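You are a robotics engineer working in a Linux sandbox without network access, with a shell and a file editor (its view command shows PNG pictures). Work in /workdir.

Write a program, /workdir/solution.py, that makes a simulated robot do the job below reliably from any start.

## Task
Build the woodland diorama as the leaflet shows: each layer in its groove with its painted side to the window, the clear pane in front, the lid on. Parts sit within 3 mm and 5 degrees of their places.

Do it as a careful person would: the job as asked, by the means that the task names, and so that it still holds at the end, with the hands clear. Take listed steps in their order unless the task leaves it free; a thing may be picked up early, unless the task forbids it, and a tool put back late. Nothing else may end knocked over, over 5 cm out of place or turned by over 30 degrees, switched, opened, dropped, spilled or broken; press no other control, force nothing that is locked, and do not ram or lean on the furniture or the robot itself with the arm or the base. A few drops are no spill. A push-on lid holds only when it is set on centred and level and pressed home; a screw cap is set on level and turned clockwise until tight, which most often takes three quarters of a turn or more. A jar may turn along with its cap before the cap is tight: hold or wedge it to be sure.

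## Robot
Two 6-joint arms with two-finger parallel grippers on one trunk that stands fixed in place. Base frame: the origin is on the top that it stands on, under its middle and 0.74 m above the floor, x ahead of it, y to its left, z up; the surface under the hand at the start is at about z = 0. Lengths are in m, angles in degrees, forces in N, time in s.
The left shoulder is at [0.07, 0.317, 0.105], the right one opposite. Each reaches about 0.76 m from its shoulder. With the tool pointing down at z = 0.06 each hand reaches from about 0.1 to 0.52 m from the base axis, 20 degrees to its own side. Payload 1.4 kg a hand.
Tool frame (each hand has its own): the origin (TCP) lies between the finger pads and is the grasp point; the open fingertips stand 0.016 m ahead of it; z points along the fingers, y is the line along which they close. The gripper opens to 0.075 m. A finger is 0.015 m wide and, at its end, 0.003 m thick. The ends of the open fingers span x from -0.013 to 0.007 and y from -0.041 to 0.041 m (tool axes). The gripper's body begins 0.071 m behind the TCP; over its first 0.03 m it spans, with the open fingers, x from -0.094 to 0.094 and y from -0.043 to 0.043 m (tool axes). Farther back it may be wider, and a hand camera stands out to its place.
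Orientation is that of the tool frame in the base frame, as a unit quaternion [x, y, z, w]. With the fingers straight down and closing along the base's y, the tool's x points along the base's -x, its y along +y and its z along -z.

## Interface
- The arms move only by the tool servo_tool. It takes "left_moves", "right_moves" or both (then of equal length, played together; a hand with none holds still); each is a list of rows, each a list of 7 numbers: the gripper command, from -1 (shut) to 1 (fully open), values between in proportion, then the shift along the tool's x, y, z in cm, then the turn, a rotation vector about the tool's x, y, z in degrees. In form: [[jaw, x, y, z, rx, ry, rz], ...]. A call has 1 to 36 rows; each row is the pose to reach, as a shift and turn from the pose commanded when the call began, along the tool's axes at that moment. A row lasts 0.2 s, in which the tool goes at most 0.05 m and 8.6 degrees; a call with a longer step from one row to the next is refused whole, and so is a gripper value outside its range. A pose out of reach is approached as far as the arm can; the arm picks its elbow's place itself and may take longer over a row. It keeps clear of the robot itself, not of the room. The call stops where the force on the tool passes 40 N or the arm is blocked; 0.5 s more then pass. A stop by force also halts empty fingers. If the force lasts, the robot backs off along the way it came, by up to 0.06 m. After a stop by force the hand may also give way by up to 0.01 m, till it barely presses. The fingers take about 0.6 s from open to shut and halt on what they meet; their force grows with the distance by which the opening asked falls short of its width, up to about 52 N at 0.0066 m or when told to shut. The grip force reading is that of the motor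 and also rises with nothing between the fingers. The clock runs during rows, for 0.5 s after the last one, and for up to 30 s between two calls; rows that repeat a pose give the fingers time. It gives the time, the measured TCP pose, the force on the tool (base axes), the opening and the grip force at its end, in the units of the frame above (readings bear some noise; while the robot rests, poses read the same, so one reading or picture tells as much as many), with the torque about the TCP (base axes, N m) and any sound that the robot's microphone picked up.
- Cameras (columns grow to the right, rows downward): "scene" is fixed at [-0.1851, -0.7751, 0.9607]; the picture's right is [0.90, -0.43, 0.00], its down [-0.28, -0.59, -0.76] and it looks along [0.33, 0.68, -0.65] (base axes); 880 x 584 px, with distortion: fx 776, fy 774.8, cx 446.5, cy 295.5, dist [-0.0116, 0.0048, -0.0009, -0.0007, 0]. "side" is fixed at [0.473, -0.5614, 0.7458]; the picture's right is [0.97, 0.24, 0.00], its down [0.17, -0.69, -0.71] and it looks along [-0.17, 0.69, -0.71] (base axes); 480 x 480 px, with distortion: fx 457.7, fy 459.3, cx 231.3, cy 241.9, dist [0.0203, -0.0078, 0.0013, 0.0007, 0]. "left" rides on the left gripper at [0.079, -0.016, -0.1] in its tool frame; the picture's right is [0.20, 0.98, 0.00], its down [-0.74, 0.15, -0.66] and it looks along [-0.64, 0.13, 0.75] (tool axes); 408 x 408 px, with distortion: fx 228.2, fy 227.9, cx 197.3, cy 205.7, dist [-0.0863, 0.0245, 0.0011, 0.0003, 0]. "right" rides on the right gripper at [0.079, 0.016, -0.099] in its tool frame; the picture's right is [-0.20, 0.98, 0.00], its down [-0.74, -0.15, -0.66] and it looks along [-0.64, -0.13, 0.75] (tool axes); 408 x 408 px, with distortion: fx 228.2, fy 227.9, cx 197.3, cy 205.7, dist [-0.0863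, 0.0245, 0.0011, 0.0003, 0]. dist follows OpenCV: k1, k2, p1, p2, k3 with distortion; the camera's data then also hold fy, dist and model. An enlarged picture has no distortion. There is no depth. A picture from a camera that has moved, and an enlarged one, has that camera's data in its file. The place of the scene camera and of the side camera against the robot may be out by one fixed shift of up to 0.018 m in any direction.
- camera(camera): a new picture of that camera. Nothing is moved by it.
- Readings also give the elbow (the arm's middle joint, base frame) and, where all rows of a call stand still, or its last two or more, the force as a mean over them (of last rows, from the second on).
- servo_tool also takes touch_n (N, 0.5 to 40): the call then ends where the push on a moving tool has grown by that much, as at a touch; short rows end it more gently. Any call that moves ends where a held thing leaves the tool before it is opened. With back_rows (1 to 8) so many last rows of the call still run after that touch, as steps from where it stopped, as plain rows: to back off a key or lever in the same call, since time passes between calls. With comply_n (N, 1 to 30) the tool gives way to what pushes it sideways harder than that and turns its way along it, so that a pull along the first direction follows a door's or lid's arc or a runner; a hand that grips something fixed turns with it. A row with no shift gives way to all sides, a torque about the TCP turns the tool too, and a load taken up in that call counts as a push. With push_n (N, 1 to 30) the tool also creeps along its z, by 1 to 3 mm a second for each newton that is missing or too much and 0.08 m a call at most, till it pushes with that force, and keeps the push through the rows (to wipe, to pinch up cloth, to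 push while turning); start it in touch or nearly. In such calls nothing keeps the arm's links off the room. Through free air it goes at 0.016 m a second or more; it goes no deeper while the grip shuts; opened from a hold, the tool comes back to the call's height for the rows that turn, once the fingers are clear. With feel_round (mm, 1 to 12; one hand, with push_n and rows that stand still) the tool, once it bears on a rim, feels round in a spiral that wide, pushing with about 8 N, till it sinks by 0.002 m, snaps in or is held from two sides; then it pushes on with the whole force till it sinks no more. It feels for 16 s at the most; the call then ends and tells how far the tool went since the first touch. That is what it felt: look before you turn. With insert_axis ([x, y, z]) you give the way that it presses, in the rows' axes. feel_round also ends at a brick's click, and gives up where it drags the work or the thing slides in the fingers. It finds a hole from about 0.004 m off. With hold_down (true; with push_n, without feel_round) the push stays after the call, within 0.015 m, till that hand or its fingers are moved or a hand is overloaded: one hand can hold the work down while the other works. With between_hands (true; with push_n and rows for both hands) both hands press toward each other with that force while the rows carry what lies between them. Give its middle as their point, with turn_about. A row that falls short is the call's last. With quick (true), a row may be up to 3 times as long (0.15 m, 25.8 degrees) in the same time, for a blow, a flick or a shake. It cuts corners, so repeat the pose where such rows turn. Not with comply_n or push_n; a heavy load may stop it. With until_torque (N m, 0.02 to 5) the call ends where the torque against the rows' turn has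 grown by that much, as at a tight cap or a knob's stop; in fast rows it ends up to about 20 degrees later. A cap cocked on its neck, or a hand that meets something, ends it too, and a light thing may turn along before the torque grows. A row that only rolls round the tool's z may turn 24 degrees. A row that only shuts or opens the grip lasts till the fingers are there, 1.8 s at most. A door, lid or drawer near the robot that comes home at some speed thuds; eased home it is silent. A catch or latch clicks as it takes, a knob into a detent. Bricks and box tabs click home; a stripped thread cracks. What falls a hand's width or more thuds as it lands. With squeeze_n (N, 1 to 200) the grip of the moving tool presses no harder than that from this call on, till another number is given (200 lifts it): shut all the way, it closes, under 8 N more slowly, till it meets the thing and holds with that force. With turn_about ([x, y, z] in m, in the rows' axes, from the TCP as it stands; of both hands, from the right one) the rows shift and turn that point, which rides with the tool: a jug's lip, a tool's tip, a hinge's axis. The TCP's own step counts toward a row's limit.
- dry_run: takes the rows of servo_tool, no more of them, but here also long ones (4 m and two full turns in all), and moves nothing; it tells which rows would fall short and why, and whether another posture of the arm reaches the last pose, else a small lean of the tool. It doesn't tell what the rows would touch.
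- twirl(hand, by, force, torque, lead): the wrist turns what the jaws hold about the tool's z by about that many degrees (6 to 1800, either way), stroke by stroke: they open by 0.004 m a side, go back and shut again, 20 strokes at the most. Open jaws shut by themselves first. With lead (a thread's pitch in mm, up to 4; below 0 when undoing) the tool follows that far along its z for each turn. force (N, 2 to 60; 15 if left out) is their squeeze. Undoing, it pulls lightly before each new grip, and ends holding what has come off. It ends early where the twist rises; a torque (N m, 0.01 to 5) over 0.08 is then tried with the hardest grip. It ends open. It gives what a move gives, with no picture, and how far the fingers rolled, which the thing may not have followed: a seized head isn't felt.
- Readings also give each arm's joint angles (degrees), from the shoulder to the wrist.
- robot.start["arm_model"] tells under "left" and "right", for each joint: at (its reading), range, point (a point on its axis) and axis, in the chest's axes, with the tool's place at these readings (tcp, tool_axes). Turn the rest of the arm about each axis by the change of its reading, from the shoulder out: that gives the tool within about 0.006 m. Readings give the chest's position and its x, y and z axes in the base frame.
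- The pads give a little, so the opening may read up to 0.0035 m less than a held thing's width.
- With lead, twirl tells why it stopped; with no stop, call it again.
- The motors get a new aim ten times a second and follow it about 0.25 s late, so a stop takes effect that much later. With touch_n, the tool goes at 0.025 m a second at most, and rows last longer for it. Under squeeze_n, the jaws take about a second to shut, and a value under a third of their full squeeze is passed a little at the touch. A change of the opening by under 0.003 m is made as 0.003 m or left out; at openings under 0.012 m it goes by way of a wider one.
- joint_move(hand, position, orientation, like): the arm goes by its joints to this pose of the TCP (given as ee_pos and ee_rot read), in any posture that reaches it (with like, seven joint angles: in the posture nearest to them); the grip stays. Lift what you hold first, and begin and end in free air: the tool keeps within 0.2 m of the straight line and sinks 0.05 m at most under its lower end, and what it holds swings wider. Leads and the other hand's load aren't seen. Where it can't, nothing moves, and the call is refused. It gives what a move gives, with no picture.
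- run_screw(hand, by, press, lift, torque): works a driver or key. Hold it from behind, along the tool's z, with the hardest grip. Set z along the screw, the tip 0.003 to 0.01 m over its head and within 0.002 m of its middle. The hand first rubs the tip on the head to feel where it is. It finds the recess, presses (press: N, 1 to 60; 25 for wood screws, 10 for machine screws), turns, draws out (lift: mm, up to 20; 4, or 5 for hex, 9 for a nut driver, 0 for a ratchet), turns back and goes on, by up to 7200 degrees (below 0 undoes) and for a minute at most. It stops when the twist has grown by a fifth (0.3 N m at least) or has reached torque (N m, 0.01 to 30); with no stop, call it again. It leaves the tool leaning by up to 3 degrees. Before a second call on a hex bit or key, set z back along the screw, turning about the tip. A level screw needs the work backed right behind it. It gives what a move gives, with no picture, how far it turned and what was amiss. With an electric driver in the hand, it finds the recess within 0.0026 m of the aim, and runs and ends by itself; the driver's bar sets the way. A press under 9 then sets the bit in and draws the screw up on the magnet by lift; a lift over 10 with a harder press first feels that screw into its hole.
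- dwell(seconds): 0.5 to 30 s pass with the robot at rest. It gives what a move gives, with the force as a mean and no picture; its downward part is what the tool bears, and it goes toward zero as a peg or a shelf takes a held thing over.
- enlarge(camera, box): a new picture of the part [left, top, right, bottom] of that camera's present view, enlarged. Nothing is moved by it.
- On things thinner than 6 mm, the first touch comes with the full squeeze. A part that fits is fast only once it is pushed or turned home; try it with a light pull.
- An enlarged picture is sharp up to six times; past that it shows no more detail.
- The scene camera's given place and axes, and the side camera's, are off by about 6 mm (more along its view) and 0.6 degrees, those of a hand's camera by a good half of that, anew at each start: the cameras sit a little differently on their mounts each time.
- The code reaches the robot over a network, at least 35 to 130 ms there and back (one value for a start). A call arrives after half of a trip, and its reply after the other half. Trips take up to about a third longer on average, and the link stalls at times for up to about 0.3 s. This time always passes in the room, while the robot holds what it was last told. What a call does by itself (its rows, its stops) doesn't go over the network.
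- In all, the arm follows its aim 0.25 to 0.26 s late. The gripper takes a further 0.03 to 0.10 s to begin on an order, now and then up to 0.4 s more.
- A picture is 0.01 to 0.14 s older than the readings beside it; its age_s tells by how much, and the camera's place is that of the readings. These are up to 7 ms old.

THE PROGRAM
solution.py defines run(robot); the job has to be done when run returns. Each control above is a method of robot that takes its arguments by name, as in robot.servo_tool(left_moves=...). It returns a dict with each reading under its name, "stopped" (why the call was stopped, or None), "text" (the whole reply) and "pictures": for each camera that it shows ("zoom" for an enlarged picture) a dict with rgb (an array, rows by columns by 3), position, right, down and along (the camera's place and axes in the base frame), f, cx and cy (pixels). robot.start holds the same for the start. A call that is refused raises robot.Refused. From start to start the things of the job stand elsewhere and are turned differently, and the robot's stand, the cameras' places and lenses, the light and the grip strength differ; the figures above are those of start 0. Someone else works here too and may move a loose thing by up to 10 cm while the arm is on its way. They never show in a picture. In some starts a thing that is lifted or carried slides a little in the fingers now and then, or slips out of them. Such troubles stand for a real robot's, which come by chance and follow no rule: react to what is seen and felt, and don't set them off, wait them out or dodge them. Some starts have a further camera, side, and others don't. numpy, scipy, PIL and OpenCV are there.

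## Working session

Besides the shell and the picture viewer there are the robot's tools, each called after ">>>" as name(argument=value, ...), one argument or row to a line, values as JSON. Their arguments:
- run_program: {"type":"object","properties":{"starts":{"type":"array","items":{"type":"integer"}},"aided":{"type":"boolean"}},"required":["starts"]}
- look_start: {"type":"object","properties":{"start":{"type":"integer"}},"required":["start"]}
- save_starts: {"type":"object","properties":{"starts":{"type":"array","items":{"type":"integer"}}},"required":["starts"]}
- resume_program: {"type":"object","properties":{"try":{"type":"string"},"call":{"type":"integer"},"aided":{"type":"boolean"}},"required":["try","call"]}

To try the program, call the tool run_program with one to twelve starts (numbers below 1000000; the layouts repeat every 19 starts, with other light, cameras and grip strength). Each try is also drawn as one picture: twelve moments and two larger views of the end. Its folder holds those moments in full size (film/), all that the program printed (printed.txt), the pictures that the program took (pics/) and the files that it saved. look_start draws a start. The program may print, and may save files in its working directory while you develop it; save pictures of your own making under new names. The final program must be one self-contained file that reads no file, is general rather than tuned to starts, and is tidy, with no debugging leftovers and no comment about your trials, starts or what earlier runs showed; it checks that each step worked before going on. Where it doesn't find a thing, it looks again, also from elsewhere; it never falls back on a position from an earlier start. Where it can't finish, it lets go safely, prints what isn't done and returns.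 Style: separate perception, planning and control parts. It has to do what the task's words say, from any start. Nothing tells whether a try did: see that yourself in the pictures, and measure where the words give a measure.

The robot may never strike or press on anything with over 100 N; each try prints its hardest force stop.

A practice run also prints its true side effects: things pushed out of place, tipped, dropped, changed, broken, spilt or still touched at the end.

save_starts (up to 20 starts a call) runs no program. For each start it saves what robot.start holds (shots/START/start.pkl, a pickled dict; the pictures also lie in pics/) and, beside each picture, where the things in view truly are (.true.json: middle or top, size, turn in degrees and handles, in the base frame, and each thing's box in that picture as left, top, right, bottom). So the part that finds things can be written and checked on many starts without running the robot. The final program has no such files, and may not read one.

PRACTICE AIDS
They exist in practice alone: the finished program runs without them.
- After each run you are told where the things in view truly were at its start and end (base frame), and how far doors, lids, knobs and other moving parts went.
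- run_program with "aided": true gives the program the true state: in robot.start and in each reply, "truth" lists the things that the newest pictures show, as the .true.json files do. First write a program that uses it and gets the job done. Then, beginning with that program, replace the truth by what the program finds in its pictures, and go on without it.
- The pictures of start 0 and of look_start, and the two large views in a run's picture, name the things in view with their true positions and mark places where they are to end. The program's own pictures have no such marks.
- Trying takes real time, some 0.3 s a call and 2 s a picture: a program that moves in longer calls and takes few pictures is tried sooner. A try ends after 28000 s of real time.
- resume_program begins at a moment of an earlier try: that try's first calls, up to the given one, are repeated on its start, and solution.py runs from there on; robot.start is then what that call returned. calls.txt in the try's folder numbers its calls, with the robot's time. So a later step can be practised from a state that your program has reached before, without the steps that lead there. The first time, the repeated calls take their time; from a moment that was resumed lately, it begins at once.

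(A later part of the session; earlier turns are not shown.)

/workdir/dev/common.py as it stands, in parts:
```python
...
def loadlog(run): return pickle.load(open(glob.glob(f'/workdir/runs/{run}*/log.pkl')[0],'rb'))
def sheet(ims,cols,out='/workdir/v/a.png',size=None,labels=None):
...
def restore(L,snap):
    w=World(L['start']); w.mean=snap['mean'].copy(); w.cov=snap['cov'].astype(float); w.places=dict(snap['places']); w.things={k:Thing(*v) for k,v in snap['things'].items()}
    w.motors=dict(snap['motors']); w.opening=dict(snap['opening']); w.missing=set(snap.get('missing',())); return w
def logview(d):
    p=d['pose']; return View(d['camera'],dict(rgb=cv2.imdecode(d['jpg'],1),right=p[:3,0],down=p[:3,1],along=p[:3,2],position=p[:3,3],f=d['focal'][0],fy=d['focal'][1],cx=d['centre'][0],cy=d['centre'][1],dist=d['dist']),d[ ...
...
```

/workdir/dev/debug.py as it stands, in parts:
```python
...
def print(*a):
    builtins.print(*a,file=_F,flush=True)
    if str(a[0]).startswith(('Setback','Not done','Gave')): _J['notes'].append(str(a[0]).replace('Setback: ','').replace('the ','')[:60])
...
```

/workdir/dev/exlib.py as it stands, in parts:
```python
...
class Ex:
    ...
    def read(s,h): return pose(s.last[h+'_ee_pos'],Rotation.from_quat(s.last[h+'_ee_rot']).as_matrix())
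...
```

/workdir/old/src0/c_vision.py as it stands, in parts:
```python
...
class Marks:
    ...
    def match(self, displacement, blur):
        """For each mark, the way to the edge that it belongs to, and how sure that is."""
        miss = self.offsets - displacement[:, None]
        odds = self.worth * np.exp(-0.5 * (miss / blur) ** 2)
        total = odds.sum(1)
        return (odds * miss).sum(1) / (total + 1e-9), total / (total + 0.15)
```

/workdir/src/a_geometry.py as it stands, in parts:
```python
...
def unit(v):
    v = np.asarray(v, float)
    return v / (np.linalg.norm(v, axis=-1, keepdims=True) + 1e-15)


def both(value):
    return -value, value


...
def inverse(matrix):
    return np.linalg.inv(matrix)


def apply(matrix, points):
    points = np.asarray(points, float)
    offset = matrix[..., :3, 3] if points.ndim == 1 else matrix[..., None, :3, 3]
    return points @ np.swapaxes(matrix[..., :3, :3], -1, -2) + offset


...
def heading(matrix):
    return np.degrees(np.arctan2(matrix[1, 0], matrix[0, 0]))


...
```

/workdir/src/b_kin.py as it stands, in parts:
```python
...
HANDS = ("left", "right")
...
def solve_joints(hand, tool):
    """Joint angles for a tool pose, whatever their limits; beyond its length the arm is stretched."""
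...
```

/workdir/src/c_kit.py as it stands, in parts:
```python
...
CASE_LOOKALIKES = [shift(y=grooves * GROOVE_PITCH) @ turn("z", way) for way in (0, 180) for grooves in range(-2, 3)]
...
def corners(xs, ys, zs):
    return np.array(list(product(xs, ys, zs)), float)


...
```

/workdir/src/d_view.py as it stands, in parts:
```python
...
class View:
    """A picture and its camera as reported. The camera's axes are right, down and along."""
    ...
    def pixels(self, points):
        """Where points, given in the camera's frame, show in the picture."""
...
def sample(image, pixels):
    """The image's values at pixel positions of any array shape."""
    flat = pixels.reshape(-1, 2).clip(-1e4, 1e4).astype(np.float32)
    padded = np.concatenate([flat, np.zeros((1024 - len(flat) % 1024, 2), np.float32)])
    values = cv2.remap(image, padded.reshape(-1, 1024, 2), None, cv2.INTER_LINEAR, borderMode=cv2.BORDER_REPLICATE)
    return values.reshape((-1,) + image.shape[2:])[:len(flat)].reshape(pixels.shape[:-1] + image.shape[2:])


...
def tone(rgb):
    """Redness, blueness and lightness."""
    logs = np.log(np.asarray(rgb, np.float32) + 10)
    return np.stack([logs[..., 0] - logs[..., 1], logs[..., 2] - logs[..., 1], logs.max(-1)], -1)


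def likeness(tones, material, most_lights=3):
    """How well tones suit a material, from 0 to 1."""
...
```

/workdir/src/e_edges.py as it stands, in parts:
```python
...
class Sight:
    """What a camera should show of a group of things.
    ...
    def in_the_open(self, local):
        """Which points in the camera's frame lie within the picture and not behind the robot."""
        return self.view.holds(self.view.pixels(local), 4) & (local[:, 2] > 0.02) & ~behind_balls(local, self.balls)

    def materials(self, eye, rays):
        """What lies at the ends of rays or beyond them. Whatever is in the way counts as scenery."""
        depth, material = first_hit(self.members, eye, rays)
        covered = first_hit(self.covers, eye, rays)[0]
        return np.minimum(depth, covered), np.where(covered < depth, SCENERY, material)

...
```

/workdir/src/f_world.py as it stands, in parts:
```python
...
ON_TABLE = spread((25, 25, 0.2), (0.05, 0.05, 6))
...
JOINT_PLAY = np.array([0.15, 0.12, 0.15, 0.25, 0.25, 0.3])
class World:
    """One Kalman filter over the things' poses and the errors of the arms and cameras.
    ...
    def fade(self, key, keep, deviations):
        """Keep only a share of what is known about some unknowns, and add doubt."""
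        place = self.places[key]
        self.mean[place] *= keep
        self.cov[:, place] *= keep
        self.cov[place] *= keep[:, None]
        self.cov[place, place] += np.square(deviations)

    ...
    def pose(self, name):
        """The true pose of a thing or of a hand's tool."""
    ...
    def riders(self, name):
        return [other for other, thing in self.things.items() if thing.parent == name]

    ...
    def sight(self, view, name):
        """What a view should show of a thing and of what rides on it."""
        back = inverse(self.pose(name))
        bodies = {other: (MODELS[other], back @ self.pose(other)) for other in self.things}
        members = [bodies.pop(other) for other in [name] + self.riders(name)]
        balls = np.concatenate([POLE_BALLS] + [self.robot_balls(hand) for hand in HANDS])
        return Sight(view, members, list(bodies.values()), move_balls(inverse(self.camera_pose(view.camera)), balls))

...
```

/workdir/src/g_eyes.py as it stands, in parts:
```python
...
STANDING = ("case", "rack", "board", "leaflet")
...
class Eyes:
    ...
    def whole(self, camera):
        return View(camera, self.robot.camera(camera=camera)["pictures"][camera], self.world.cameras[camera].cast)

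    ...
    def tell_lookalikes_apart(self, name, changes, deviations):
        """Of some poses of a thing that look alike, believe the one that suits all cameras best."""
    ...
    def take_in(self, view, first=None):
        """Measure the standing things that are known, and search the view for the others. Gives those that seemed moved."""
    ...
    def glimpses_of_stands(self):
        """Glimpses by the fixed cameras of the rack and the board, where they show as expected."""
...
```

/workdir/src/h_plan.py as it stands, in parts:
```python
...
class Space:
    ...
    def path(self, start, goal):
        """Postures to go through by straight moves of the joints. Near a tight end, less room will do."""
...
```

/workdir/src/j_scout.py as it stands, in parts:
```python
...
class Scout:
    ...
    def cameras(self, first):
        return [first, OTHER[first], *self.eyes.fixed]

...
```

```bash
cd /workdir/dev && cat ../runs/047_start279/pics/007_left.json; echo; cat ../runs/047_start279/pics/024_zoom.json; echo; python -c "
from common import *
P='/workdir/runs/047_start279/pics/'
ns=['004_scene','005_side','007_left','012_right','023_zoom','024_zoom','025_zoom','026_zoom']
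ims=[cv2.imread(P+n+'.png')[:,:,::-1] for n in ns]
ims=[i[:,(i.shape[1]-i.shape[0])//2:][:,:i.shape[0]] for i in ims]
sheet(ims,4,size=320,labels=ns)
"; cat ../src/f_*.py
```

```text
{"position": [0.2023, 0.2217, 0.3071], "right": [-0.3338, 0.7214, -0.6067], "down": [0.6122, 0.6553, 0.4423], "along": [0.7167, -0.2238, -0.6604], "f": 228.2, "cx": 197.3, "cy": 205.7, "fy": 227.9, "dist": [-0.0863, 0.0245, 0.0011, 0.0003, 0], "model": "radial", "age_s": 0.039}
{"position": [0.2295, -0.0143, 0.2529], "right": [0.4598, 0.6898, 0.5592], "down": [0.5778, -0.7106, 0.4015], "along": [0.6742, 0.1385, -0.7253], "f": 301.1, "cx": 113.8, "cy": 295.1, "age_s": 0.035}


# ======================================================================
# Perception: what is believed about the things, the arms and the cameras
# ======================================================================

Thing = namedtuple("Thing", "parent rest")

ON_TABLE = spread((25, 25, 0.2), (0.05, 0.05, 6))
ON_EASEL = spread((25, 25, 12), (3, 1, 6))
IN_SLOT = spread((3, 0.5, 0.3), (1.5, 0.2, 0.5))
LET_GO = spread((0.7, 0.5, 5), (0.5, 1, 0.3))
SEATED = spread((0.7, 0.5, 0.3), (0.5, 0.2, 0.3))
PINCHED = spread((2, 0.3, 2), (0.3, 1, 0.4))
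NUDGED = spread((2, 2, 0), (0, 0, 1))
ROUGHLY = spread(2, 2)
MODEL_ERROR = spread(0.2, 0.1)
GREAT_DOUBT = 0.014
JOINT_PLAY = np.array([0.15, 0.12, 0.15, 0.25, 0.25, 0.3])


class World:
    """One Kalman filter over the things' poses and the errors of the arms and cameras.

    A thing rides on its parent: the table (None), another thing or a hand.
    """

    def __init__(self, start):
        self.mean, self.cov, self.places = np.zeros(0), np.zeros((0, 0)), {}
        self.things, self.motors, self.opening = {}, {}, {}
        self.missing, self.inspected = {"case", *SLOTS}, set()
        self.cameras = {name: View(name, picture) for name, picture in start["pictures"].items()}
        self.mounts = {hand: inverse(read_pose(start, hand)) @ self.cameras[hand].pose for hand in HANDS}
        for name in self.cameras:
            if name in HANDS:
                self.forget_bend(name)
            else:
                self.reset((name, "mount"), spread(13, 0.8))
        self.note_readings(start)

    def fork(self):
        """A copy that can come to believe something else. The cameras stay shared."""
        return copy.deepcopy(self, {id(self.cameras): self.cameras})

    def adopt(self, fork):
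        vars(self).update(vars(fork))

    def go_back(self, earlier):
        """Unlearn all that came after an earlier belief. The arms stay where they are."""
        vars(self).update(vars(earlier.fork()), motors=self.motors, opening=self.opening)

    def forget_bend(self, hand):
        """Start afresh on how an arm and its camera differ from their readings."""
        self.reset((hand, "mount"), spread(3, 0.4))
        self.reset((hand, "offset"), [1.2, 1.5, 2, 2, 2, 2])
        self.reset((hand, "sag"), [0, 0.12, 0.2, 0.5, 0.5, 0.5])
        self.reset((hand, "slack"), [0, 0.2, 0.2, 0.4, 0.4, 0.4])
        self.reset((hand, "play"), JOINT_PLAY)

    def reset(self, key, deviations):
        """Start some unknowns afresh, at zero."""
        if key not in self.places:
            self.places[key] = len(self.mean) + np.arange(len(deviations))
            self.mean, self.cov = np.pad(self.mean, (0, len(deviations))), np.pad(self.cov, (0, len(deviations)))
        self.fade(key, np.zeros(len(deviations)), deviations)

    def fade(self, key, keep, deviations):
        """Keep only a share of what is known about some unknowns, and add doubt."""
        place = self.places[key]
        self.mean[place] *= keep
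        self.cov[:, place] *= keep
        self.cov[place] *= keep[:, None]
        self.cov[place, place] += np.square(deviations)

    def doubt(self, name, deviations):
        self.fade(name, np.ones(6), deviations)

    def doubt_grip(self, name):
        """A held part may have slid between the fingers, or swung about the pinch."""
        pinch = self.relative(self.things[name].parent, name) @ shift(z=PINCH)
        slides = spread((1.5, 0.5, 1.5), (2, 6, 4)) if name not in LAYERS else spread((3, 0.1, 3), (0.1, 5, 0.1))
        twists = np.array([pose_to_twist(pinch @ twist_to_pose(slide) @ inverse(pinch)) for slide in np.diag(slides / 100)])
        self.cov[np.ix_(self.places[name], self.places[name])] += 1e4 * twists.T @ twists

    def value(self, key):
        return self.mean[self.places[key]]

    def note_readings(self, readings):
        for hand in HANDS:
            motors = solve_joints(hand, read_pose(readings, hand))
            keep = np.exp(-np.abs(motors - self.motors.get(hand, motors)) / 20)
            self.fade((hand, "play"), keep, JOINT_PLAY * np.sqrt(1 - keep ** 2))
            self.motors[hand], self.opening[hand] = motors, round(readings[hand + "_width"], 3)

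    def bend(self, hand, joints):
        """What the true joint angles have more than the motors read."""
        torques = gravity_torques(hand, joints)
        return (self.value((hand, "offset")) + self.value((hand, "play")) + self.value((hand, "sag")) * torques
                + self.value((hand, "slack")) * np.tanh(torques / 0.05))

    def joints(self, hand):
        return self.motors[hand] + self.bend(hand, self.motors[hand])

    def motors_for(self, hand, joints):
        return joints - self.bend(hand, joints - self.bend(hand, joints))

    def mount(self, hand):
        return self.mounts[hand] @ twist_to_pose(self.value((hand, "mount")))

    def camera_pose(self, name):
        if name in HANDS:
            return self.pose(name) @ self.mount(name)
        return self.cameras[name].pose @ twist_to_pose(self.value((name, "mount")))

    def pose(self, name):
        """The true pose of a thing or of a hand's tool."""
        if name is None:
            return np.eye(4)
        if name in HANDS:
            return tool_pose(name, self.joints(name))
        thing = self.things[name]
        return self.pose(thing.parent) @ thing.rest @ twist_to_pose(self.value(name))

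    def relative(self, name, base):
        return inverse(self.pose(base)) @ self.pose(name)

    def put(self, name, parent, rest, deviations):
        self.things[name] = Thing(parent, rest)
        self.inspected.discard(name)
        self.reset(name, deviations)

    def introduce(self, name):
        """Begin to reckon with a thing that stands on the table, and with what rides on it."""
        self.put(name, None, np.eye(4), ON_TABLE)
        for slot, rest in UNKNOWN_LAYERS.items():
            if slot[0] == name:
                self.put(slot, name, rest, IN_SLOT)
        if name == "board":
            self.put("lid", name, LID_ON_BOARD, ON_TABLE / 3)

    def move(self, name, change):
        """Believe a thing to be a known step away, and keep all that was learnt."""
        (parent, rest), learnt = self.things[name], twist_to_pose(self.value(name))
        self.things[name] = Thing(parent, rest @ learnt @ change @ inverse(learnt))
        return self

    def name_layers(self, reading):
        """Put the layers in place of their stand-ins."""
        self.move("rack", reading.change).doubt("rack", NUDGED)
        for slot, name, turned in zip(UNKNOWN_LAYERS, reading.names, reading.turned):
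            stand, rest = self.things.pop(slot)
            self.put(name, stand, rest @ turn("z", 180 * turned * (name not in EITHER_WAY_ROUND)), IN_SLOT)

    @contextmanager
    def lacking(self, name):
        """For a while, a thing may be anywhere."""
        thing = self.things.pop(name)
        self.missing.add(name)
        try:
            yield
        finally:
            self.things[name] = thing
            self.missing.discard(name)

    def outline(self, name):
        return apply(self.pose(name), FALLEN_MODELS.get(name, MODELS[name]).bounds)

    def middle(self, name):
        return self.outline(name).mean(0)

    def off_seat(self, name):
        """How far a part's lower corners are from their places, in the case's axes."""
        return apply(self.relative(name, "case"), MODELS[name].feet) - apply(SEATS[name], MODELS[name].feet)

    def home(self, name):
        return self.off_seat(name)[:, 2].max() < 0.0028

    def holder(self, name):
        parent = self.things[name].parent
        return parent if parent in HANDS else None

    def riders(self, name):
        return [other for other, thing in self.things.items() if thing.parent == name]

    def bodies(self, without):
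        return [(MODELS[name], self.pose(name)) for name in self.things if name != without]

    def robot_balls(self, hand):
        return np.concatenate(arm_balls(hand, self.joints(hand), gripper_balls(hand, self.opening[hand])))

    def sight(self, view, name):
        """What a view should show of a thing and of what rides on it."""
        back = inverse(self.pose(name))
        bodies = {other: (MODELS[other], back @ self.pose(other)) for other in self.things}
        members = [bodies.pop(other) for other in [name] + self.riders(name)]
        balls = np.concatenate([POLE_BALLS] + [self.robot_balls(hand) for hand in HANDS])
        return Sight(view, members, list(bodies.values()), move_balls(inverse(self.camera_pose(view.camera)), balls))

    def in_camera(self, camera, name):
        return lambda: inverse(self.camera_pose(camera)) @ self.pose(name)

    def fit(self, view, name, quick=False):
        expected, _, cov = self.sensitivity(self.in_camera(view.camera, name))
        if not quick and name in PITCHES and np.sqrt(cov[0, 0] + cov[1, 1]) > GREAT_DOUBT:
            return fit_widely(self.sight(view, name), expected, cov, PITCHES[name])
        return fit_edges(self.sight(view, name), expected, cov)

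    def sensitivity(self, measure):
        """A pose that depends on the unknowns, how its twist changes with them, and its covariance."""
        expected = measure()
        back, slopes = inverse(expected), np.zeros((6, len(self.mean)))
        for place in self.places.values():
            kept = self.mean[place]
            self.mean[place] = kept + 1e-5
            matters = np.abs(measure() - expected).max() > 1e-12
            for index, nudge in zip(place, np.eye(6) * 1e-5) if matters else ():
                self.mean[place] = kept + nudge
                slopes[:, index] = (back @ measure())[(0, 1, 2, 2, 0, 1), (3, 3, 3, 1, 2, 0)] / 1e-5
            self.mean[place] = kept
        return expected, slopes, slopes @ self.cov @ slopes.T + np.diag(MODEL_ERROR ** 2)

    def learn(self, measure, fit):
        """Take in a fit that began from the present belief about a pose."""
        before = self.mean.copy()
        for _ in range(2):
            expected, slopes, prior = self.sensitivity(measure)
            gain = self.cov @ slopes.T @ np.linalg.inv(prior)
            self.mean = before + gain @ (pose_to_twist(inverse(expected) @ fit.pose) + slopes @ (self.mean - before))
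        weight = np.linalg.solve(np.eye(6) + fit.information @ prior, fit.information)
        self.cov = self.cov - self.cov @ slopes.T @ weight @ slopes @ self.cov
        self.cov = (self.cov + self.cov.T) / 2


def read_pose(readings, hand):
    return pose(readings[hand + "_ee_pos"], Rotation.from_quat(readings[hand + "_ee_rot"]).as_matrix())
```

View /workdir/v/a.png

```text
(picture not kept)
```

```bash
cd /workdir/dev && export OMP_NUM_THREADS=1 OPENBLAS_NUM_THREADS=1; grep -n "CASE_LOOKALIKES" -B1 -A2 ../src/c_*.py ../src/e_e*.py | head -20; grep -n "def merit" -B12 -A8 ../src/*.py | cut -d- -f3- ; grep -n "def breadth" -A4 ../src/*.py| cut -d- -f3-; grep -n "def marks_met" -A3 ../src/*.py| cut -d- -f3-
cat > t_279.py <<'E'
from common import *
L=loadlog('048_start279'); P='/workdir/runs/047_start279/pics/'
def pic(n):
    d=json.load(open(P+n+'.json')); d['rgb']=cv2.imread(P+n+'.png')[:,:,::-1].copy(); return d
class R:
    start=L['start']; queue=[]
    @staticmethod
    def camera(camera): return dict(pictures={camera:pic(R.queue.pop(0))})
    @staticmethod
    def enlarge(camera,box): return dict(pictures={'zoom':pic(R.queue.pop(0))})
for c in R.start['pictures']: R.start['pictures'][c]['rgb']=pic('000_'+c)['rgb']
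w=World(L['start']); eyes=Eyes(R,w)
def setm(hand,m):
    keep=np.exp(-np.abs(m-w.motors[hand])/20); w.fade((hand,'play'),keep,JOINT_PLAY*np.sqrt(1-keep**2)); w.motors[hand]=m
def at(hand,n): setm(hand,solve_joints(hand,View(hand,pic(n)).pose@inverse(w.mounts[hand])))
def tell(n,moved=''): print(n,moved,' '.join(f"{n}{np.round(w.pose(n)[:3,3]*1000).astype(int)}{heading(w.pose(n)):.0f}" for n in STANDING if n in w.things),flush=True)
for c in eyes.fixed: tell(c,eyes.take_in(w.cameras[c]))
for h in HANDS: setm(h,L['log'][24]['world']['motors'][h])
for n,first in ('004_scene',None),('005_side',None),('007_left','case'),('010_left','rack'),('012_right','case'),('015_right','board'):
    c=n[4:]
    if c in HANDS: at(c,n)
    R.queue=[n]; tell(n,eyes.take_in(eyes.whole(c),first))
R.queue=['016_zoom','017_zoom','018_zoom','019_zoom']; list(eyes.glimpses_of_stands()); tell('stands')
at('right','024_zoom'); at('left','025_zoom')
R.queue=['023_zoom','024_zoom','025_zoom','026_zoom']
_m=Sight.merit
def merit(s,f):
    r=_m(s,f); print(f'{s.view.camera:6}{f.score:.2f} n{f.count:<4} m{r:.2f} |',end='\n' if s.view.camera=='side' else ' '); return r
Sight.merit=merit
eyes.tell_lookalikes_apart('case',CASE_LOOKALIKES,ON_TABLE/8); tell('inspect')
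E
python t_279.py
```

```text
../src/c_kit.py-31-PITCHES = {"case": GROOVE_PITCH, **dict.fromkeys(SLOTS, SLOT_PITCH)}
../src/c_kit.py:32:CASE_LOOKALIKES = [shift(y=grooves * GROOVE_PITCH) @ turn("z", way) for way in (0, 180) for grooves in range(-2, 3)]
../src/c_kit.py-33-RACK_LOOKALIKES = [shift(y=slots * SLOT_PITCH) for slots in range(-2, 3)]
../src/c_kit.py-34-# So does a layer that is pushed along its length, or turned upside down.
                cv2.circle(mask, pixel.astype(int).tolist(), int(view.focal[0] * ball[3] / ball[2]) + 2, 1, -1)
        return mask > 0

    def colour_match(self, in_camera, changes=np.eye(4)):
        """How well the picture's colours suit the members, point by point and for each small change of their pose."""
        points, materials = self.surface(in_camera)
        pixels = self.view.pixels(np.moveaxis(apply(in_camera @ changes, points), -2, 0))
        return each_likeness(materials, tone(sample(self.view.smooth, pixels)))

    def colour_score(self, fit):
        return np.r_[self.colour_match(fit.pose), 0].mean()

../src/e_edges.py:89:    def merit(self, fit):
        return fit.score * fit.count / (fit.count + 10) + self.colour_score(fit)


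def each_likeness(materials, tones):
    result = np.ones(tones.shape[:-1])
    for material in set(materials) - {BACKGROUND}:
        result[materials == material] = likeness(tones[materials == material], material)
    return result
../src/e_edges.py:176:def breadth(fit):
    """Extra merit for explaining more of the picture."""
    return 0.3 * np.log(fit.count + 10)


../src/e_edges.py:172:def marks_met(fit):
    return fit.score * fit.count


scene [] case[376 147   0]-115 rack[302 434   0]-69 board[ 346 -200    0]-91 leaflet[607  70   9]-90
side [] case[376 140   0]-115 rack[304 427   0]-69 board[ 346 -204    0]-91 leaflet[612  69   3]-90
004_scene [] case[376 141   0]-115 rack[303 427   0]-69 board[ 346 -205    0]-91 leaflet[612  69   3]-90
005_side [] case[376 140   0]-115 rack[303 427   0]-69 board[ 346 -205    0]-91 leaflet[612  68   4]-90
007_left [] case[389 131   0]-115 rack[320 419   0]-69 board[ 355 -213    0]-92 leaflet[625  58   2]-91
010_left [] case[401 125   0]-116 rack[332 413   0]-70 board[ 366 -219    0]-92 leaflet[636  51   2]-91
012_right [] case[400 124   0]-116 rack[332 413   0]-70 board[ 364 -220    0]-92 leaflet[635  50   2]-91
015_right [] case[399 124   0]-116 rack[332 412   0]-70 board[ 363 -220    0]-92 leaflet[634  49   1]-91
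stands  case[399 124   0]-116 rack[332 412   0]-70 board[ 363 -221    0]-92 leaflet[634  49   2]-91
scene 0.28 n96   m0.68 | right 0.54 n507  m1.32 | left  0.50 n599  m1.22 | side  0.53 n313  m1.26 |
scene 0.33 n72   m0.95 | right 0.54 n591  m1.41 | left  0.57 n597  m1.41 | side  0.58 n354  m1.41 |
scene 0.76 n47   m1.27 | right 0.77 n531  m1.68 | left  0.72 n600  m1.65 | side  0.78 n376  m1.69 |
scene 0.39 n38   m0.81 | right 0.56 n561  m1.38 | left  0.54 n586  m1.36 | side  0.58 n403  m1.43 |
scene 0.32 n48   m0.44 | right 0.54 n484  m1.37 | left  0.48 n563  m1.17 | side  0.49 n429  m1.29 |
scene 0.30 n86   m0.74 | right 0.54 n519  m1.32 | left  0.50 n628  m1.23 | side  0.51 n336  m1.26 |
scene 0.37 n64   m0.77 | right 0.56 n575  m1.44 | left  0.56 n630  m1.37 | side  0.56 n372  m1.34 |
scene 0.78 n40   m1.47 | right 0.75 n560  m1.67 | left  0.69 n620  m1.56 | side  0.75 n395  m1.61 |
scene 0.35 n34   m0.54 | right 0.58 n546  m1.41 | left  0.55 n600  m1.34 | side  0.56 n419  m1.35 |
scene 0.24 n61   m0.69 | right 0.55 n480  m1.30 | left  0.49 n575  m1.11 | side  0.49 n438  m1.24 |
inspect  case[399 122   0]64 rack[333 411   0]-70 board[ 363 -222    0]-92 leaflet[634  48   2]-91
```

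```bash
cd /workdir/dev && cat > t_vote.py <<'E'
import re,glob,numpy as np
rows=[]
for f in sorted(glob.glob('/workdir/runs/0[234]*/debug.txt')):
    lines=open(f).read().split('\n'); blocks=[]; cur=[]
    for l in lines:
        m=re.match(r'\s+fit#(\d+) (\w+) case ([\d.]+) n(\d+) c([-\d.]+)/(\d+)',l)
        if m: cur.append((m[2],float(m[3]),int(m[4]),max(0,float(m[5])),int(m[6])))
        else:
            if len(cur)>=20: blocks.append(cur)
            cur=[]
    for b in blocks:
        k=len(b)//10
        if len(b)%10 or any(b[i][0]!=b[i%k][0] for i in range(len(b))) or len({x[0] for x in b[:k]})!=k: continue
        a=np.array([x[1:] for x in b]).reshape(10,k,4)
        merit=a[...,0]*a[...,1]/(a[...,1]+10)+a[...,2]*a[...,3]/(a[...,3]+1)
        n=a[2,:,1]; out=[]
        for w in (np.ones(k),n/n.mean(),n**2/(n**2).mean()):
            s=merit@w; best=s.argmax(); out.append((best,s[best]-s[(best+5)%10],s[best]-np.delete(s,[best,(best+5)%10]).max()))
        rows.append((f[14:-10],n.astype(int).tolist(),(merit[out[1][0]]-merit[(out[1][0]+5)%10]).round(2).tolist(),out))
print(len(rows))
for j in range(3): print('flip margin',np.percentile([r[3][j][1] for r in rows],[0,2,10,50]).round(2),'groove margin',np.percentile([r[3][j][2] for r in rows],[0,2,10,50]).round(2))
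for r in sorted(rows,key=lambda r:min(r[3][0][1],r[3][1][1]))[:10]: print(r[:3],[(int(b),round(float(m),2)) for b,m,_ in r[3]])
print([ (r[0],[int(o[0]) for o in r[3]]) for r in rows if len({o[0] for o in r[3]})>1 or r[3][0][0]!=2])
d=np.array([(n,m) for r in rows for n,m in zip(r[1],r[2])])
for lo,hi in (0,100),(100,200),(200,300),(300,450),(450,2000):
    x=d[(d[:,0]>=lo)&(d[:,0]<hi),1]; print(lo,hi,len(x),x.mean().round(3),x.std().round(3),x.min())
E
python t_vote.py
```

```text
114
flip margin [0.02 0.08 0.13 0.28] groove margin [0.03 0.08 0.62 1.22]
flip margin [0.   0.06 0.14 0.26] groove margin [0.01 0.09 0.31 1.2 ]
flip margin [0.04 0.07 0.12 0.26] groove margin [0.   0.04 0.14 1.18]
('046_start266', [58, 418, 532, 106], [-0.07, 0.0, 0.02, -0.05]) [(8, 0.1), (3, 0.0), (4, 0.23)]
('041_start270', [128, 521, 125, 408], [-0.06, 0.02, 0.0, 0.02]) [(7, 0.02), (2, 0.04), (2, 0.07)]
('041_start249', [422, 342, 703, 479], [0.01, 0.04, 0.01, 0.01]) [(2, 0.07), (2, 0.06), (2, 0.05)]
('044_start308', [479, 377, 124, 337], [-0.01, -0.0, 0.06, 0.06]) [(2, 0.11), (2, 0.07), (2, 0.04)]
('028_start226', [329, 575, 568, 346], [-0.01, -0.01, 0.07, 0.02]) [(2, 0.07), (2, 0.08), (2, 0.09)]
('027_start211', [437, 708, 555, 390], [0.01, 0.01, 0.08, 0.01]) [(2, 0.11), (2, 0.11), (2, 0.11)]
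('044_start308', [98, 598, 520, 283], [0.06, 0.02, 0.02, 0.05]) [(7, 0.15), (7, 0.11), (7, 0.09)]
('044_start259', [433, 601, 593, 423], [0.0, -0.01, 0.1, 0.02]) [(2, 0.11), (2, 0.12), (2, 0.13)]
('027_start216', [427, 577, 455, 65], [0.05, 0.0, 0.03, 0.15]) [(2, 0.23), (2, 0.12), (2, 0.09)]
('044_start258', [126, 751, 487, 187], [-0.0, 0.03, 0.07, 0.02]) [(2, 0.12), (2, 0.15), (2, 0.16)]
[('028_start219', [2, 2, 4]), ('029_start251', [7, 7, 7]), ('029_start251', [7, 7, 7]), ('041_start250', [9, 9, 9]), ('041_start270', [7, 2, 2]), ('041_start270', [1, 1, 1]), ('044_start308', [7, 7, 7]), ('046_start264', [7, 7, 7]), ('046_start266', [8, 3, 4])]
0 100 29 0.114 0.099 -0.07
100 200 49 0.123 0.201 -0.06
200 300 40 0.093 0.059 -0.01
300 450 121 0.106 0.131 -0.01
450 2000 207 0.196 0.292 -0.31
```

```bash
cd /workdir/dev && sed -n 1,78p ../src/e_e*.py; grep -n "def case_model" -A32 ../src/c_*.py; sed -n 8,30p ../src/c_*.py; grep -n "def likeness" -B32 -A8 ../src/d_*.py | cut -d- -f2-
```

```text
# ======================================================================
# Perception: fitting a model to a picture
# ======================================================================

Fit = namedtuple("Fit", "pose information score count")


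def first_hit(bodies, eye, rays):
    """How far along each ray the first of some placed models lies, and its material."""
    depth, material = np.full(len(rays), np.inf), np.full(len(rays), BACKGROUND)
    for model, placed in bodies:
        far, kind = model.first_hit(apply(inverse(placed), eye), rays @ placed[:3, :3])
        depth, material = np.minimum(depth, far), np.where(far < depth, kind, material)
    return depth, material


def behind_balls(points, balls):
    """Which points are hidden from an eye at the origin."""
    balls = balls[np.linalg.norm(balls[:, :3], axis=1) > balls[:, 3] + 0.02]
    along = unit(points) @ balls[:, :3].T
    return ((np.square(balls[:, :3]).sum(1) - along ** 2 < balls[:, 3] ** 2) & (along > 0)
            & (along < np.linalg.norm(points, axis=1)[:, None] + 0.003)).any(1)


class Sight:
    """What a camera should show of a group of things.

    Members and covers are placed models in the group's frame; the robot's balls are in the camera's.
    """

    def __init__(self, view, members, covers, balls):
        self.view, self.members, self.covers, self.balls = view, members, covers, balls
        self.points = np.concatenate([apply(placed, model.points) for model, placed in members])
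        self.tangents = np.concatenate([model.tangents @ placed[:3, :3].T for model, placed in members])

    def in_the_open(self, local):
        """Which points in the camera's frame lie within the picture and not behind the robot."""
        return self.view.holds(self.view.pixels(local), 4) & (local[:, 2] > 0.02) & ~behind_balls(local, self.balls)

    def materials(self, eye, rays):
        """What lies at the ends of rays or beyond them. Whatever is in the way counts as scenery."""
        depth, material = first_hit(self.members, eye, rays)
        covered = first_hit(self.covers, eye, rays)[0]
        return np.minimum(depth, covered), np.where(covered < depth, SCENERY, material)

    def borders(self, in_camera, every=1):
        """The marks that show as a border between two materials, and those materials."""
        index = np.arange(0, len(self.points), every)
        index = index[self.in_the_open(apply(in_camera, self.points[index]))]
        eye = inverse(in_camera)[:3, 3]
        rays = self.points[index] - eye
        length = np.linalg.norm(rays, axis=1)
        seen = (self.materials(eye, rays)[0] - 1) * length > -0.0003
        index, rays, length = index[seen], rays[seen], length[seen]
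        aside = unit(np.cross(rays, self.tangents[index])) * (length[:, None] * 1.5 / self.view.focal[0]).clip(0, 0.002)
        depth, material = (values.reshape(2, -1) for values in self.materials(eye, np.r_[rays - aside, rays + aside]))
        material[(material == SCENERY) & ((depth - 1) * length > 0.01)] = BACKGROUND
        border = (material[0] != material[1]) & (material != SCENERY).all(0)
        return index[border], material[:, border]

    def surface(self, in_camera, count=300):
        """Points spread over what shows of the members, and the materials there."""
        eye = inverse(in_camera)[:3, 3]
        aims = np.concatenate([apply(placed, RANDOM.uniform(model.bounds[0], model.bounds[-1], (count, 3)))
                               for model, placed in self.members])
        aims = aims[self.in_the_open(apply(in_camera, aims))]
        material = self.materials(eye, aims - eye)[1]
        return aims[material > SCENERY], material[material > SCENERY]

    def robot_mask(self):
        view = self.view
        mask = np.zeros(view.rgb.shape[:2], np.uint8)
        for ball, pixel in zip(self.balls, view.pixels(self.balls[:, :3])):
            if ball[2] > 1.5 * ball[3]:
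                cv2.circle(mask, pixel.astype(int).tolist(), int(view.focal[0] * ball[3] / ball[2]) + 2, 1, -1)
        return mask > 0
107:def case_model():
108-    low, front, back = 0.01, (-END_INSIDE, -END_OUTSIDE), (END_INSIDE, END_OUTSIDE)
109-    solids = [Solid(corners(both(0.08), both(0.092), (0, 0.0192)), DARK_WOOD),
110-              Solid(corners(both(RIB_FACE), both(END_INSIDE), (low, CASE_FLOOR)), FLOOR),
111-              Solid(corners(both(WALL_INSIDE), back, (low, CASE_RIM)), DARK_WOOD),
112-              Solid(corners(both(WALL_INSIDE), front, (low, 0.03)), DARK_WOOD),
113-              Solid(corners(both(WALL_INSIDE), front, (0.095, CASE_RIM)), DARK_WOOD),
114-              Solid(corners(both(RIB_FACE), (-0.084, -0.082), (0.029, 0.096)), BACKGROUND)]
115-    blocks = [block(both(0.08), both(0.092), (0, CASE_FLOOR)),
116-              block(both(WALL_OUTSIDE), front, (0, CASE_RIM)), block(both(WALL_OUTSIDE), back, (0, CASE_RIM))]
117-    for side in both(1):
118-        wall, rib = (side * WALL_INSIDE, side * WALL_OUTSIDE), (side * RIB_FACE, side * WALL_INSIDE)
119-        skin, shoulder = side * (RIB_FACE + 0.0001), CASE_RIM - 0.0047
120-        solids += [Solid(corners(wall, both(END_OUTSIDE), (low, CASE_RIM)), DARK_WOOD),
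121-                   Solid(corners((side * 0.0558, wall[0]), front, (low, CASE_RIM)), DARK_WOOD)]
122-        blocks.append(block((rib[0], wall[1]), both(END_OUTSIDE), (0, CASE_RIM)))
123-        for middle in np.arange(-4, 5) * GROOVE_PITCH:
124-            wide, narrow = (np.clip(middle + np.array(both(half)), -END_INSIDE, END_INSIDE)
125-                            for half in (GROOVE_PITCH / 2 - GROOVE_HALF, 0.0051))
126-            # A rib is pale, but its flanks lie in the groove's shadow.
127-            solids += [Solid(corners((rib[0], skin), wide, (CASE_FLOOR, shoulder)), PALE_WOOD),
128-                       Solid(corners((skin, rib[1]), wide, (CASE_FLOOR, shoulder)), DARK_WOOD),
129-                       Solid(np.r_[corners(rib, wide, [shoulder]), corners(rib, narrow, [CASE_RIM])], PALE_WOOD)]
130-        for end in both(1):
131-            post = (end * 0.0778, end * END_OUTSIDE)
132-            tip = corners((side * 0.0662, side * 0.071), (end * 0.078, end * 0.0828), [POST_TOP])
133-            solids.append(Solid(np.r_[corners(wall, post, (CASE_RIM, 0.1155)), tip], DARK_WOOD))
134-            blocks.append(block(wall, post, (0, POST_TOP)))
135-    return Model(solids, blocks, lowest_mark=0.002)
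136-
137-
138-def layer_model(paint):
139-    faces, inner, bar = both(LAYER_FACE), 0.054, 0.074
# Materials. BACKGROUND may have any colour, and stands for tinted glass too. SCENERY is
# fine fretwork: it may hide things, and has no known edges.
(BACKGROUND, SCENERY, GLASS, DARK_WOOD, PALE_WOOD, PLYWOOD, FLOOR, BOARD, PAPER,
 BLUE, PURPLE, TEAL, GREEN, YELLOW, RED, BLACK, COPPER, ANY_PAINT) = range(18)

# The leaflet's order, from the back groove to the front one. The pane has a copper band on top.
LAYERS = {"blue layer": BLUE, "purple layer": PURPLE, "teal layer": TEAL, "green layer": GREEN,
          "yellow layer": YELLOW, "red layer": RED, "black layer": BLACK, "clear pane": COPPER}

GROOVE_PITCH, GROOVE_HALF, RIB_FACE, WALL_INSIDE, WALL_OUTSIDE = 0.02, 0.0026, 0.0598, 0.0659, 0.0738
END_INSIDE, END_OUTSIDE, CASE_FLOOR, GROOVE_BOTTOM, CASE_RIM, POST_TOP = 0.08, 0.0858, 0.02, 0.0215, 0.103, 0.123
LAYER_HALF, LAYER_HEIGHT, LAYER_FACE, BAND_BOTTOM = 0.065, 0.1, 0.002, 0.088
BOARD_TOP, HOLDER_TOP, SLOT_PITCH = 0.008, 0.028, 0.045
SLOTS = {"rack": (np.arange(6) - 2.5) * SLOT_PITCH, "board": np.array([-0.122, -0.08])}
LID_SKIRT, LID_HEIGHT, KNOB_MIDDLE, KNOB_RADIUS = 0.025, 0.0309, 0.045, 0.013
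SKIRT_MIDDLES = np.array([0.077, 0.089])
LID_ON_BOARD = shift(y=0.042, z=BOARD_TOP)

# Where each part belongs in the case, in the order of the work.
SEATS = {name: shift(y=(3.5 - k) * GROOVE_PITCH, z=GROOVE_BOTTOM) for k, name in enumerate(LAYERS)}
SEATS["lid"] = shift(z=GROOVE_BOTTOM + LAYER_HEIGHT - LID_SKIRT)
EITHER_WAY_ROUND = ("clear pane", "lid")
# From some sides the case and the rack look much the same when they are shifted by a groove or a slot, or turned round.

def sample(image, pixels):
    """The image's values at pixel positions of any array shape."""
    flat = pixels.reshape(-1, 2).clip(-1e4, 1e4).astype(np.float32)
    padded = np.concatenate([flat, np.zeros((1024 - len(flat) % 1024, 2), np.float32)])
    values = cv2.remap(image, padded.reshape(-1, 1024, 2), None, cv2.INTER_LINEAR, borderMode=cv2.BORDER_REPLICATE)
    return values.reshape((-1,) + image.shape[2:])[:len(flat)].reshape(pixels.shape[:-1] + image.shape[2:])


# Each material's colour in shade, in full light, and with a sheen on it.
COLOURS = {DARK_WOOD: ((38, 26, 17), (120, 82, 54), (140, 108, 85)),
           PALE_WOOD: ((80, 66, 45), (200, 165, 108), (235, 210, 170)),
           PLYWOOD: ((62, 50, 34), (150, 120, 78), (225, 200, 150)),
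           FLOOR: ((125, 122, 114), (240, 236, 224), (245, 245, 243)),
           BOARD: ((68, 73, 72), (150, 163, 162), (170, 177, 175)),
           PAPER: ((145, 141, 132), (230, 223, 206), (240, 238, 230)),
           BLUE: ((22, 35, 64), (55, 90, 175), (100, 120, 175)),
           PURPLE: ((62, 43, 72), (140, 100, 175), (165, 135, 190)),
           TEAL: ((16, 66, 58), (40, 150, 135), (100, 165, 155)),
           GREEN: ((22, 56, 18), (55, 135, 48), (100, 155, 92)),
           YELLOW: ((88, 70, 14), (220, 178, 32), (225, 195, 90)),
           RED: ((78, 20, 15), (190, 42, 32), (195, 92, 80)),
           BLACK: ((12, 12, 11), (36, 35, 33), (70, 68, 66)),
           COPPER: ((90, 58, 32), (195, 125, 65), (215, 160, 112), (175, 158, 148))}


def tone(rgb):
    """Redness, blueness and lightness."""
    logs = np.log(np.asarray(rgb, np.float32) + 10)
    return np.stack([logs[..., 0] - logs[..., 1], logs[..., 2] - logs[..., 1], logs.max(-1)], -1)


72:def likeness(tones, material, most_lights=3):
    """How well tones suit a material, from 0 to 1."""
    if material == ANY_PAINT:
        return np.max([likeness(tones, paint) for paint in LAYERS.values() if paint not in (BLACK, COPPER)], 0)
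    shaded, *lights = tone(COLOURS[material])
    hue_slack = 0.055 + 0.1 * np.linalg.norm(shaded[:2])
    slack = np.array([hue_slack, hue_slack * 1.2, 0.3], np.float32)
    offset, miss = (tones - shaded) / slack, np.inf
    for span in (lights[:most_lights] - shaded) / slack:
```

```bash
cd /workdir/dev && export OMP_NUM_THREADS=1 OPENBLAS_NUM_THREADS=1; grep -n "def corners" -A4 ../src/*.py | cut -d- -f3-; grep -n "def both" -A3 ../src/*.py| cut -d- -f3-
cat > t_window.py <<'E'
from common import *
import re
def window_evidence(sight, in_camera):
    eye = inverse(in_camera)[:3, 3]
    points = corners(np.linspace(-0.045, 0.045, 10), both(0.083), np.linspace(0.04, 0.085, 6))
    points = points[sight.in_the_open(apply(in_camera, points))]
    rays = points - eye
    seen = np.abs((sight.materials(eye, rays)[0] - 1) * np.linalg.norm(rays,axis=1)) < 0.012
    wood = likeness(tone(sample(sight.view.smooth, sight.view.pixels(apply(in_camera, points)))), DARK_WOOD)
    wt=seen*np.abs(unit(rays)[:,1]); back=points[:,1]>0
    return [(wt[m].sum()/60, (wt*wood)[m].sum()/(wt[m].sum()+1e-9)) for m in (~back,back)]
out=[]
for f in sorted(glob.glob('/workdir/runs/0[234]*/debug.txt')):
    if not os.path.exists(f[:-9]+'log.pkl'): continue
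    lines=open(f).read().split('\n'); blocks=[]; cur=[]
    for l in lines:
        m=re.match(r'\s+fit#(\d+) (\w+) case ([\d.]+) n(\d+) c([-\d.]+)/(\d+)',l)
        if m: cur.append((m[2],int(m[1]),float(m[3])*int(m[4])/(int(m[4])+10)+max(0,float(m[5])),int(m[4])))
        else:
            if len(cur)>=20: blocks.append(cur)
            cur=[]
    L=None
    for b in blocks:
        k=len(b)//10
        if len(b)%10 or any(b[i][0]!=b[i%k][0] for i in range(len(b))) or len({x[0] for x in b[:k]})!=k: continue
        L=L or pickle.load(open(f[:-9]+'log.pkl','rb'))
        M=np.array([x[2] for x in b]).reshape(10,k); best=M.sum(1).argmax(); res=[]
        for x in b:
            e=L['log'][x[1]]; w=restore(L,e['world'])
            if not isinstance(e['view'].get('_v'),View): e['view']['_v']=logview(e['view'])
            res.append(window_evidence(w.sight(e['view']['_v'],'case'),e['fit'][0]))
        out.append((f[14:-10],b[0][1],len(w.riders('case')),best,M,np.array([x[3] for x in b]).reshape(10,k),np.array(res).reshape(10,k,2,2)))
pickle.dump(out,open('/tmp/win.pkl','wb'))
E
time python t_window.py; python -c "
import pickle,numpy as np
out=pickle.load(open('/tmp/win.pkl','rb')); print(len(out))
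F=np.concatenate([o[6][o[3]] for o in out if not o[2]])
for j,n in enumerate(('front','back')):
    x=F[F[:,j,0]>.05,j]; print(n,len(x),'weight',np.percentile(x[:,0],[10,50,90]).round(2),'wood',np.percentile(x[:,1],[0,2,10,50,90,98,100]).round(2))
ev=[(round(float((o[6][o[3]][...,0]*(o[6][o[3]][...,1]-.6)*(-1,1)).sum()),2),o[0],o[1],o[2],int(o[3])) for o in out]
print(sorted(ev)[:14]); print(np.percentile([e[0] for e in ev],[10,50,90]))
"
```

```text
../src/c_kit.py:51:def corners(xs, ys, zs):
    return np.array(list(product(xs, ys, zs)), float)


def prism(outline, axis, ends):
../src/a_geometry.py:48:def both(value):
    return -value, value


113
front 310 weight [0.11 0.3  0.58] wood [0.04 0.06 0.09 0.26 0.64 0.85 1.  ]
back 260 weight [0.22 0.5  0.75] wood [0.39 0.56 0.91 0.99 1.   1.   1.  ]
[(-0.54, '046_start266', 95, 0, 8), (-0.15, '041_start270', 442, 0, 7), (-0.09, '027_start194', 161, 0, 2), (-0.02, '044_start308', 230, 0, 2), (0.02, '029_start251', 345, 0, 7), (0.03, '044_start289', 215, 0, 2), (0.06, '044_start258', 805, 7, 2), (0.09, '027_start232', 245, 0, 2), (0.11, '041_start250', 349, 8, 9), (0.13, '044_start308', 315, 0, 7), (0.16, '045_start258', 0, 8, 2), (0.19, '044_start270', 220, 0, 2), (0.23, '041_start249', 61, 0, 2), (0.27, '029_start251', 435, 0, 7)]
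[0.198 0.77  1.204]
real	1m10.790s
user	1m6.456s
sys	0m3.018s
```

```bash
cd /workdir/dev && export OMP_NUM_THREADS=1; python -c "
import pickle,numpy as np
np.set_printoptions(precision=2,suppress=True,linewidth=200)
out=pickle.load(open('/tmp/win.pkl','rb'))
for c in .7,.8,.85:
  rows=[]
  for o in out:
    W=(o[6][...,0]*(o[6][...,1]-c)*(-1,1)).sum((1,2)); n=o[5][2]; S=o[4]@(n/n.mean()); T=S+0.5*W; T[2]+=.02; b=T.argmax()
    rows.append((round(float(T[b]-T[(b+5)%10]),2),round(float(T[b]-np.delete(T,[b,(b+5)%10]).max()),2),round(float(W[b]),2),o[0],o[1],o[2],int(o[3]),int(b)))
  print(c,np.percentile([r[0] for r in rows],[0,2,10,50]),np.percentile([r[1] for r in rows],[0,2,10,50]))
  print('  ',sorted(rows)[:6]); print('  changed',[r for r in rows if r[-1]!=r[-2]])
print('thin groove',sorted(rows,key=lambda r:r[1])[:8])
"; grep -v "call[0-9]\|fit#" ../runs/046_start266/debug.txt | head -40 | cut -c1-140
```

```text
0.7 [0.1  0.23 0.52 1.08] [0.   0.11 0.37 1.37]
   [(0.1, 0.97, 0.02, '044_start308', 230, 0, 2, 2), (0.16, 1.09, 0.06, '029_start251', 345, 0, 7, 7), (0.22, 0.47, 0.16, '041_start270', 442, 0, 7, 2), (0.27, 0.11, 0.11, '044_start289', 215, 0, 2, 2), (0.27, 0.81, 0.0, '027_start194', 161, 0, 2, 2), (0.3, 1.14, 0.21, '041_start249', 61, 0, 2, 2)]
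  changed [(0.22, 0.47, 0.16, '041_start270', 442, 0, 7, 2), (0.84, 0.0, 0.47, '046_start266', 95, 0, 8, 4)]
0.8 [0.14 0.24 0.46 1.03] [0.01 0.1  0.38 1.37]
   [(0.14, 0.99, 0.06, '044_start308', 230, 0, 2, 2), (0.18, 1.09, 0.1, '029_start251', 345, 0, 7, 7), (0.23, 0.47, 0.17, '041_start270', 442, 0, 7, 2), (0.27, 1.11, 0.19, '041_start249', 61, 0, 2, 2), (0.35, 0.11, 0.18, '044_start289', 215, 0, 2, 2), (0.36, 0.88, 0.09, '027_start194', 161, 0, 2, 2)]
  changed [(0.23, 0.47, 0.17, '041_start270', 442, 0, 7, 2), (0.43, 0.01, 0.42, '046_start266', 95, 0, 8, 3)]
0.85 [0.15 0.24 0.45 1.  ] [0.01 0.1  0.38 1.36]
   [(0.15, 0.99, 0.08, '044_start308', 230, 0, 2, 2), (0.19, 1.09, 0.13, '029_start251', 345, 0, 7, 7), (0.23, 0.47, 0.17, '041_start270', 442, 0, 7, 2), (0.26, 1.1, 0.17, '041_start249', 61, 0, 2, 2), (0.35, 1.22, 0.3, '028_start226', 50, 0, 2, 2), (0.38, 0.11, 0.22, '044_start289', 215, 0, 2, 2)]
  changed [(0.23, 0.47, 0.17, '041_start270', 442, 0, 7, 2), (0.41, 0.01, 0.39, '046_start266', 95, 0, 8, 3)]
thin groove [(0.41, 0.01, 0.39, '046_start266', 95, 0, 8, 3), (1.23, 0.05, 0.92, '044_start257', 92, 0, 2, 2), (0.76, 0.1, 0.18, '041_start250', 349, 8, 9, 9), (0.38, 0.11, 0.22, '044_start289', 215, 0, 2, 2), (0.98, 0.15, 0.8, '040_start0', 91, 0, 2, 2), (0.57, 0.18, 0.45, '028_start219', 56, 0, 2, 2), (1.14, 0.19, 0.93, '029_start229', 76, 0, 2, 2), (0.83, 0.28, 0.64, '040_start2', 52, 0, 2, 2)]
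survey [] t=0.0 real=1 call=0
   case None [356.7 139.5   0.2   0.    0.  -92.7]
   rack None [ 313.8  398.2   -0.2    0.     0.  -103.2]
   leaflet None [628.9  49.2   1.7  -3.7   3.7 -89.2]
   board None [ 334.8 -221.    -0.1    0.     0.  -105.5]
   lid board [ 0. 42.  8.  0.  0.  0.]
   purple layer rack [   0.  -112.5    8.     0.     0.     0. ]
   black layer rack [  0.  -67.5   8.    0.    0.    0. ]
   yellow layer rack [  0.  -22.5   8.    0.    0.    0. ]
   blue layer rack [ 0.  22.5  8.   0.   0.   0. ]
   red layer rack [ 0.  67.5  8.   0.   0.   0. ]
   green layer rack [  0.  112.5   8.    0.    0.    0. ]
   clear pane board [   0. -122.    8.    0.    0.    0.]
   teal layer board [  0. -80.   8.   0.   0.   0.]
  INSPECT case [  0.  20.   0.   0.   0. 180.]
  RESCUE case 7.5 left tip[13 83 71] pitch17
pick_up [] t=57.6 real=174 call=22
Setback: the case is not where it was expected.
take_stock ['case'] t=94.2 real=196 call=29
find_fallen ['case'] t=94.2 real=196 call=29
search_site ['case'] t=108.9 real=204 call=33
  FIND#0 case OnGround 4 score 0.36 middle [376.6  87.3  59.9] y [1.0, -0.03, 0.0] z [-0.0, -0.01, 1.0]
  FIND#1 case OnGround 8 score 0.33 middle [375.8  87.4  59.5] y [1.0, -0.04, 0.01] z [-0.01, -0.01, 1.0]
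  INSPECT case [0.  0.4 0.  0.  0.  0.1]
pick ['blue layer'] t=165.3 real=278 call=53
  settled 0.4 in 1
  grip right pinch [53.2  0.  87. ] z [-0.94, -0.0, -0.34] w 0.003 52.2
seat ['blue layer'] t=192.6 real=299 call=64
  off seat [  1.2   3.5 114.4  -0.1   0.   -0.9] in hand [0.  0.1 0.9 0.  0.3 0. ]
  off seat [ 2.7 -0.3 82.8 -0.7 -0.7 -0.7] in hand [0.  0.  0.4 0.  0.1 0. ]
  settled 1.0 in 3
  off seat [ 1.  -0.4 71.5 -0.1  0.   0. ] in hand [ 0.8  0.   0.8 -0.1  0.2 -0.1]
check_seated ['blue layer'] t=217.5 real=325 call=80
  SEATED blue layer [0. 0. 0. 0. 0. 0.]
pick ['purple layer'] t=217.5 real=326 call=82
  settled 1.4 in 1
  grip left pinch [-48.6  -0.   87.1] z [-0.08, 0.0, -1.0] w 0.0034 52.1
hand_over ['purple layer'] t=240.6 real=347 call=93
  off seat [  -7.5 -114.5  139.9   38.7   -5.   -35.4] in hand [-4.1  0.2 -3.1  0.   3.7 -0.1]
  off seat [  -7.6 -113.4  138.8   38.7   -4.9  -35.3] in hand [-4.5  0.2 -4.5  0.1  3.8 -0.1]
```

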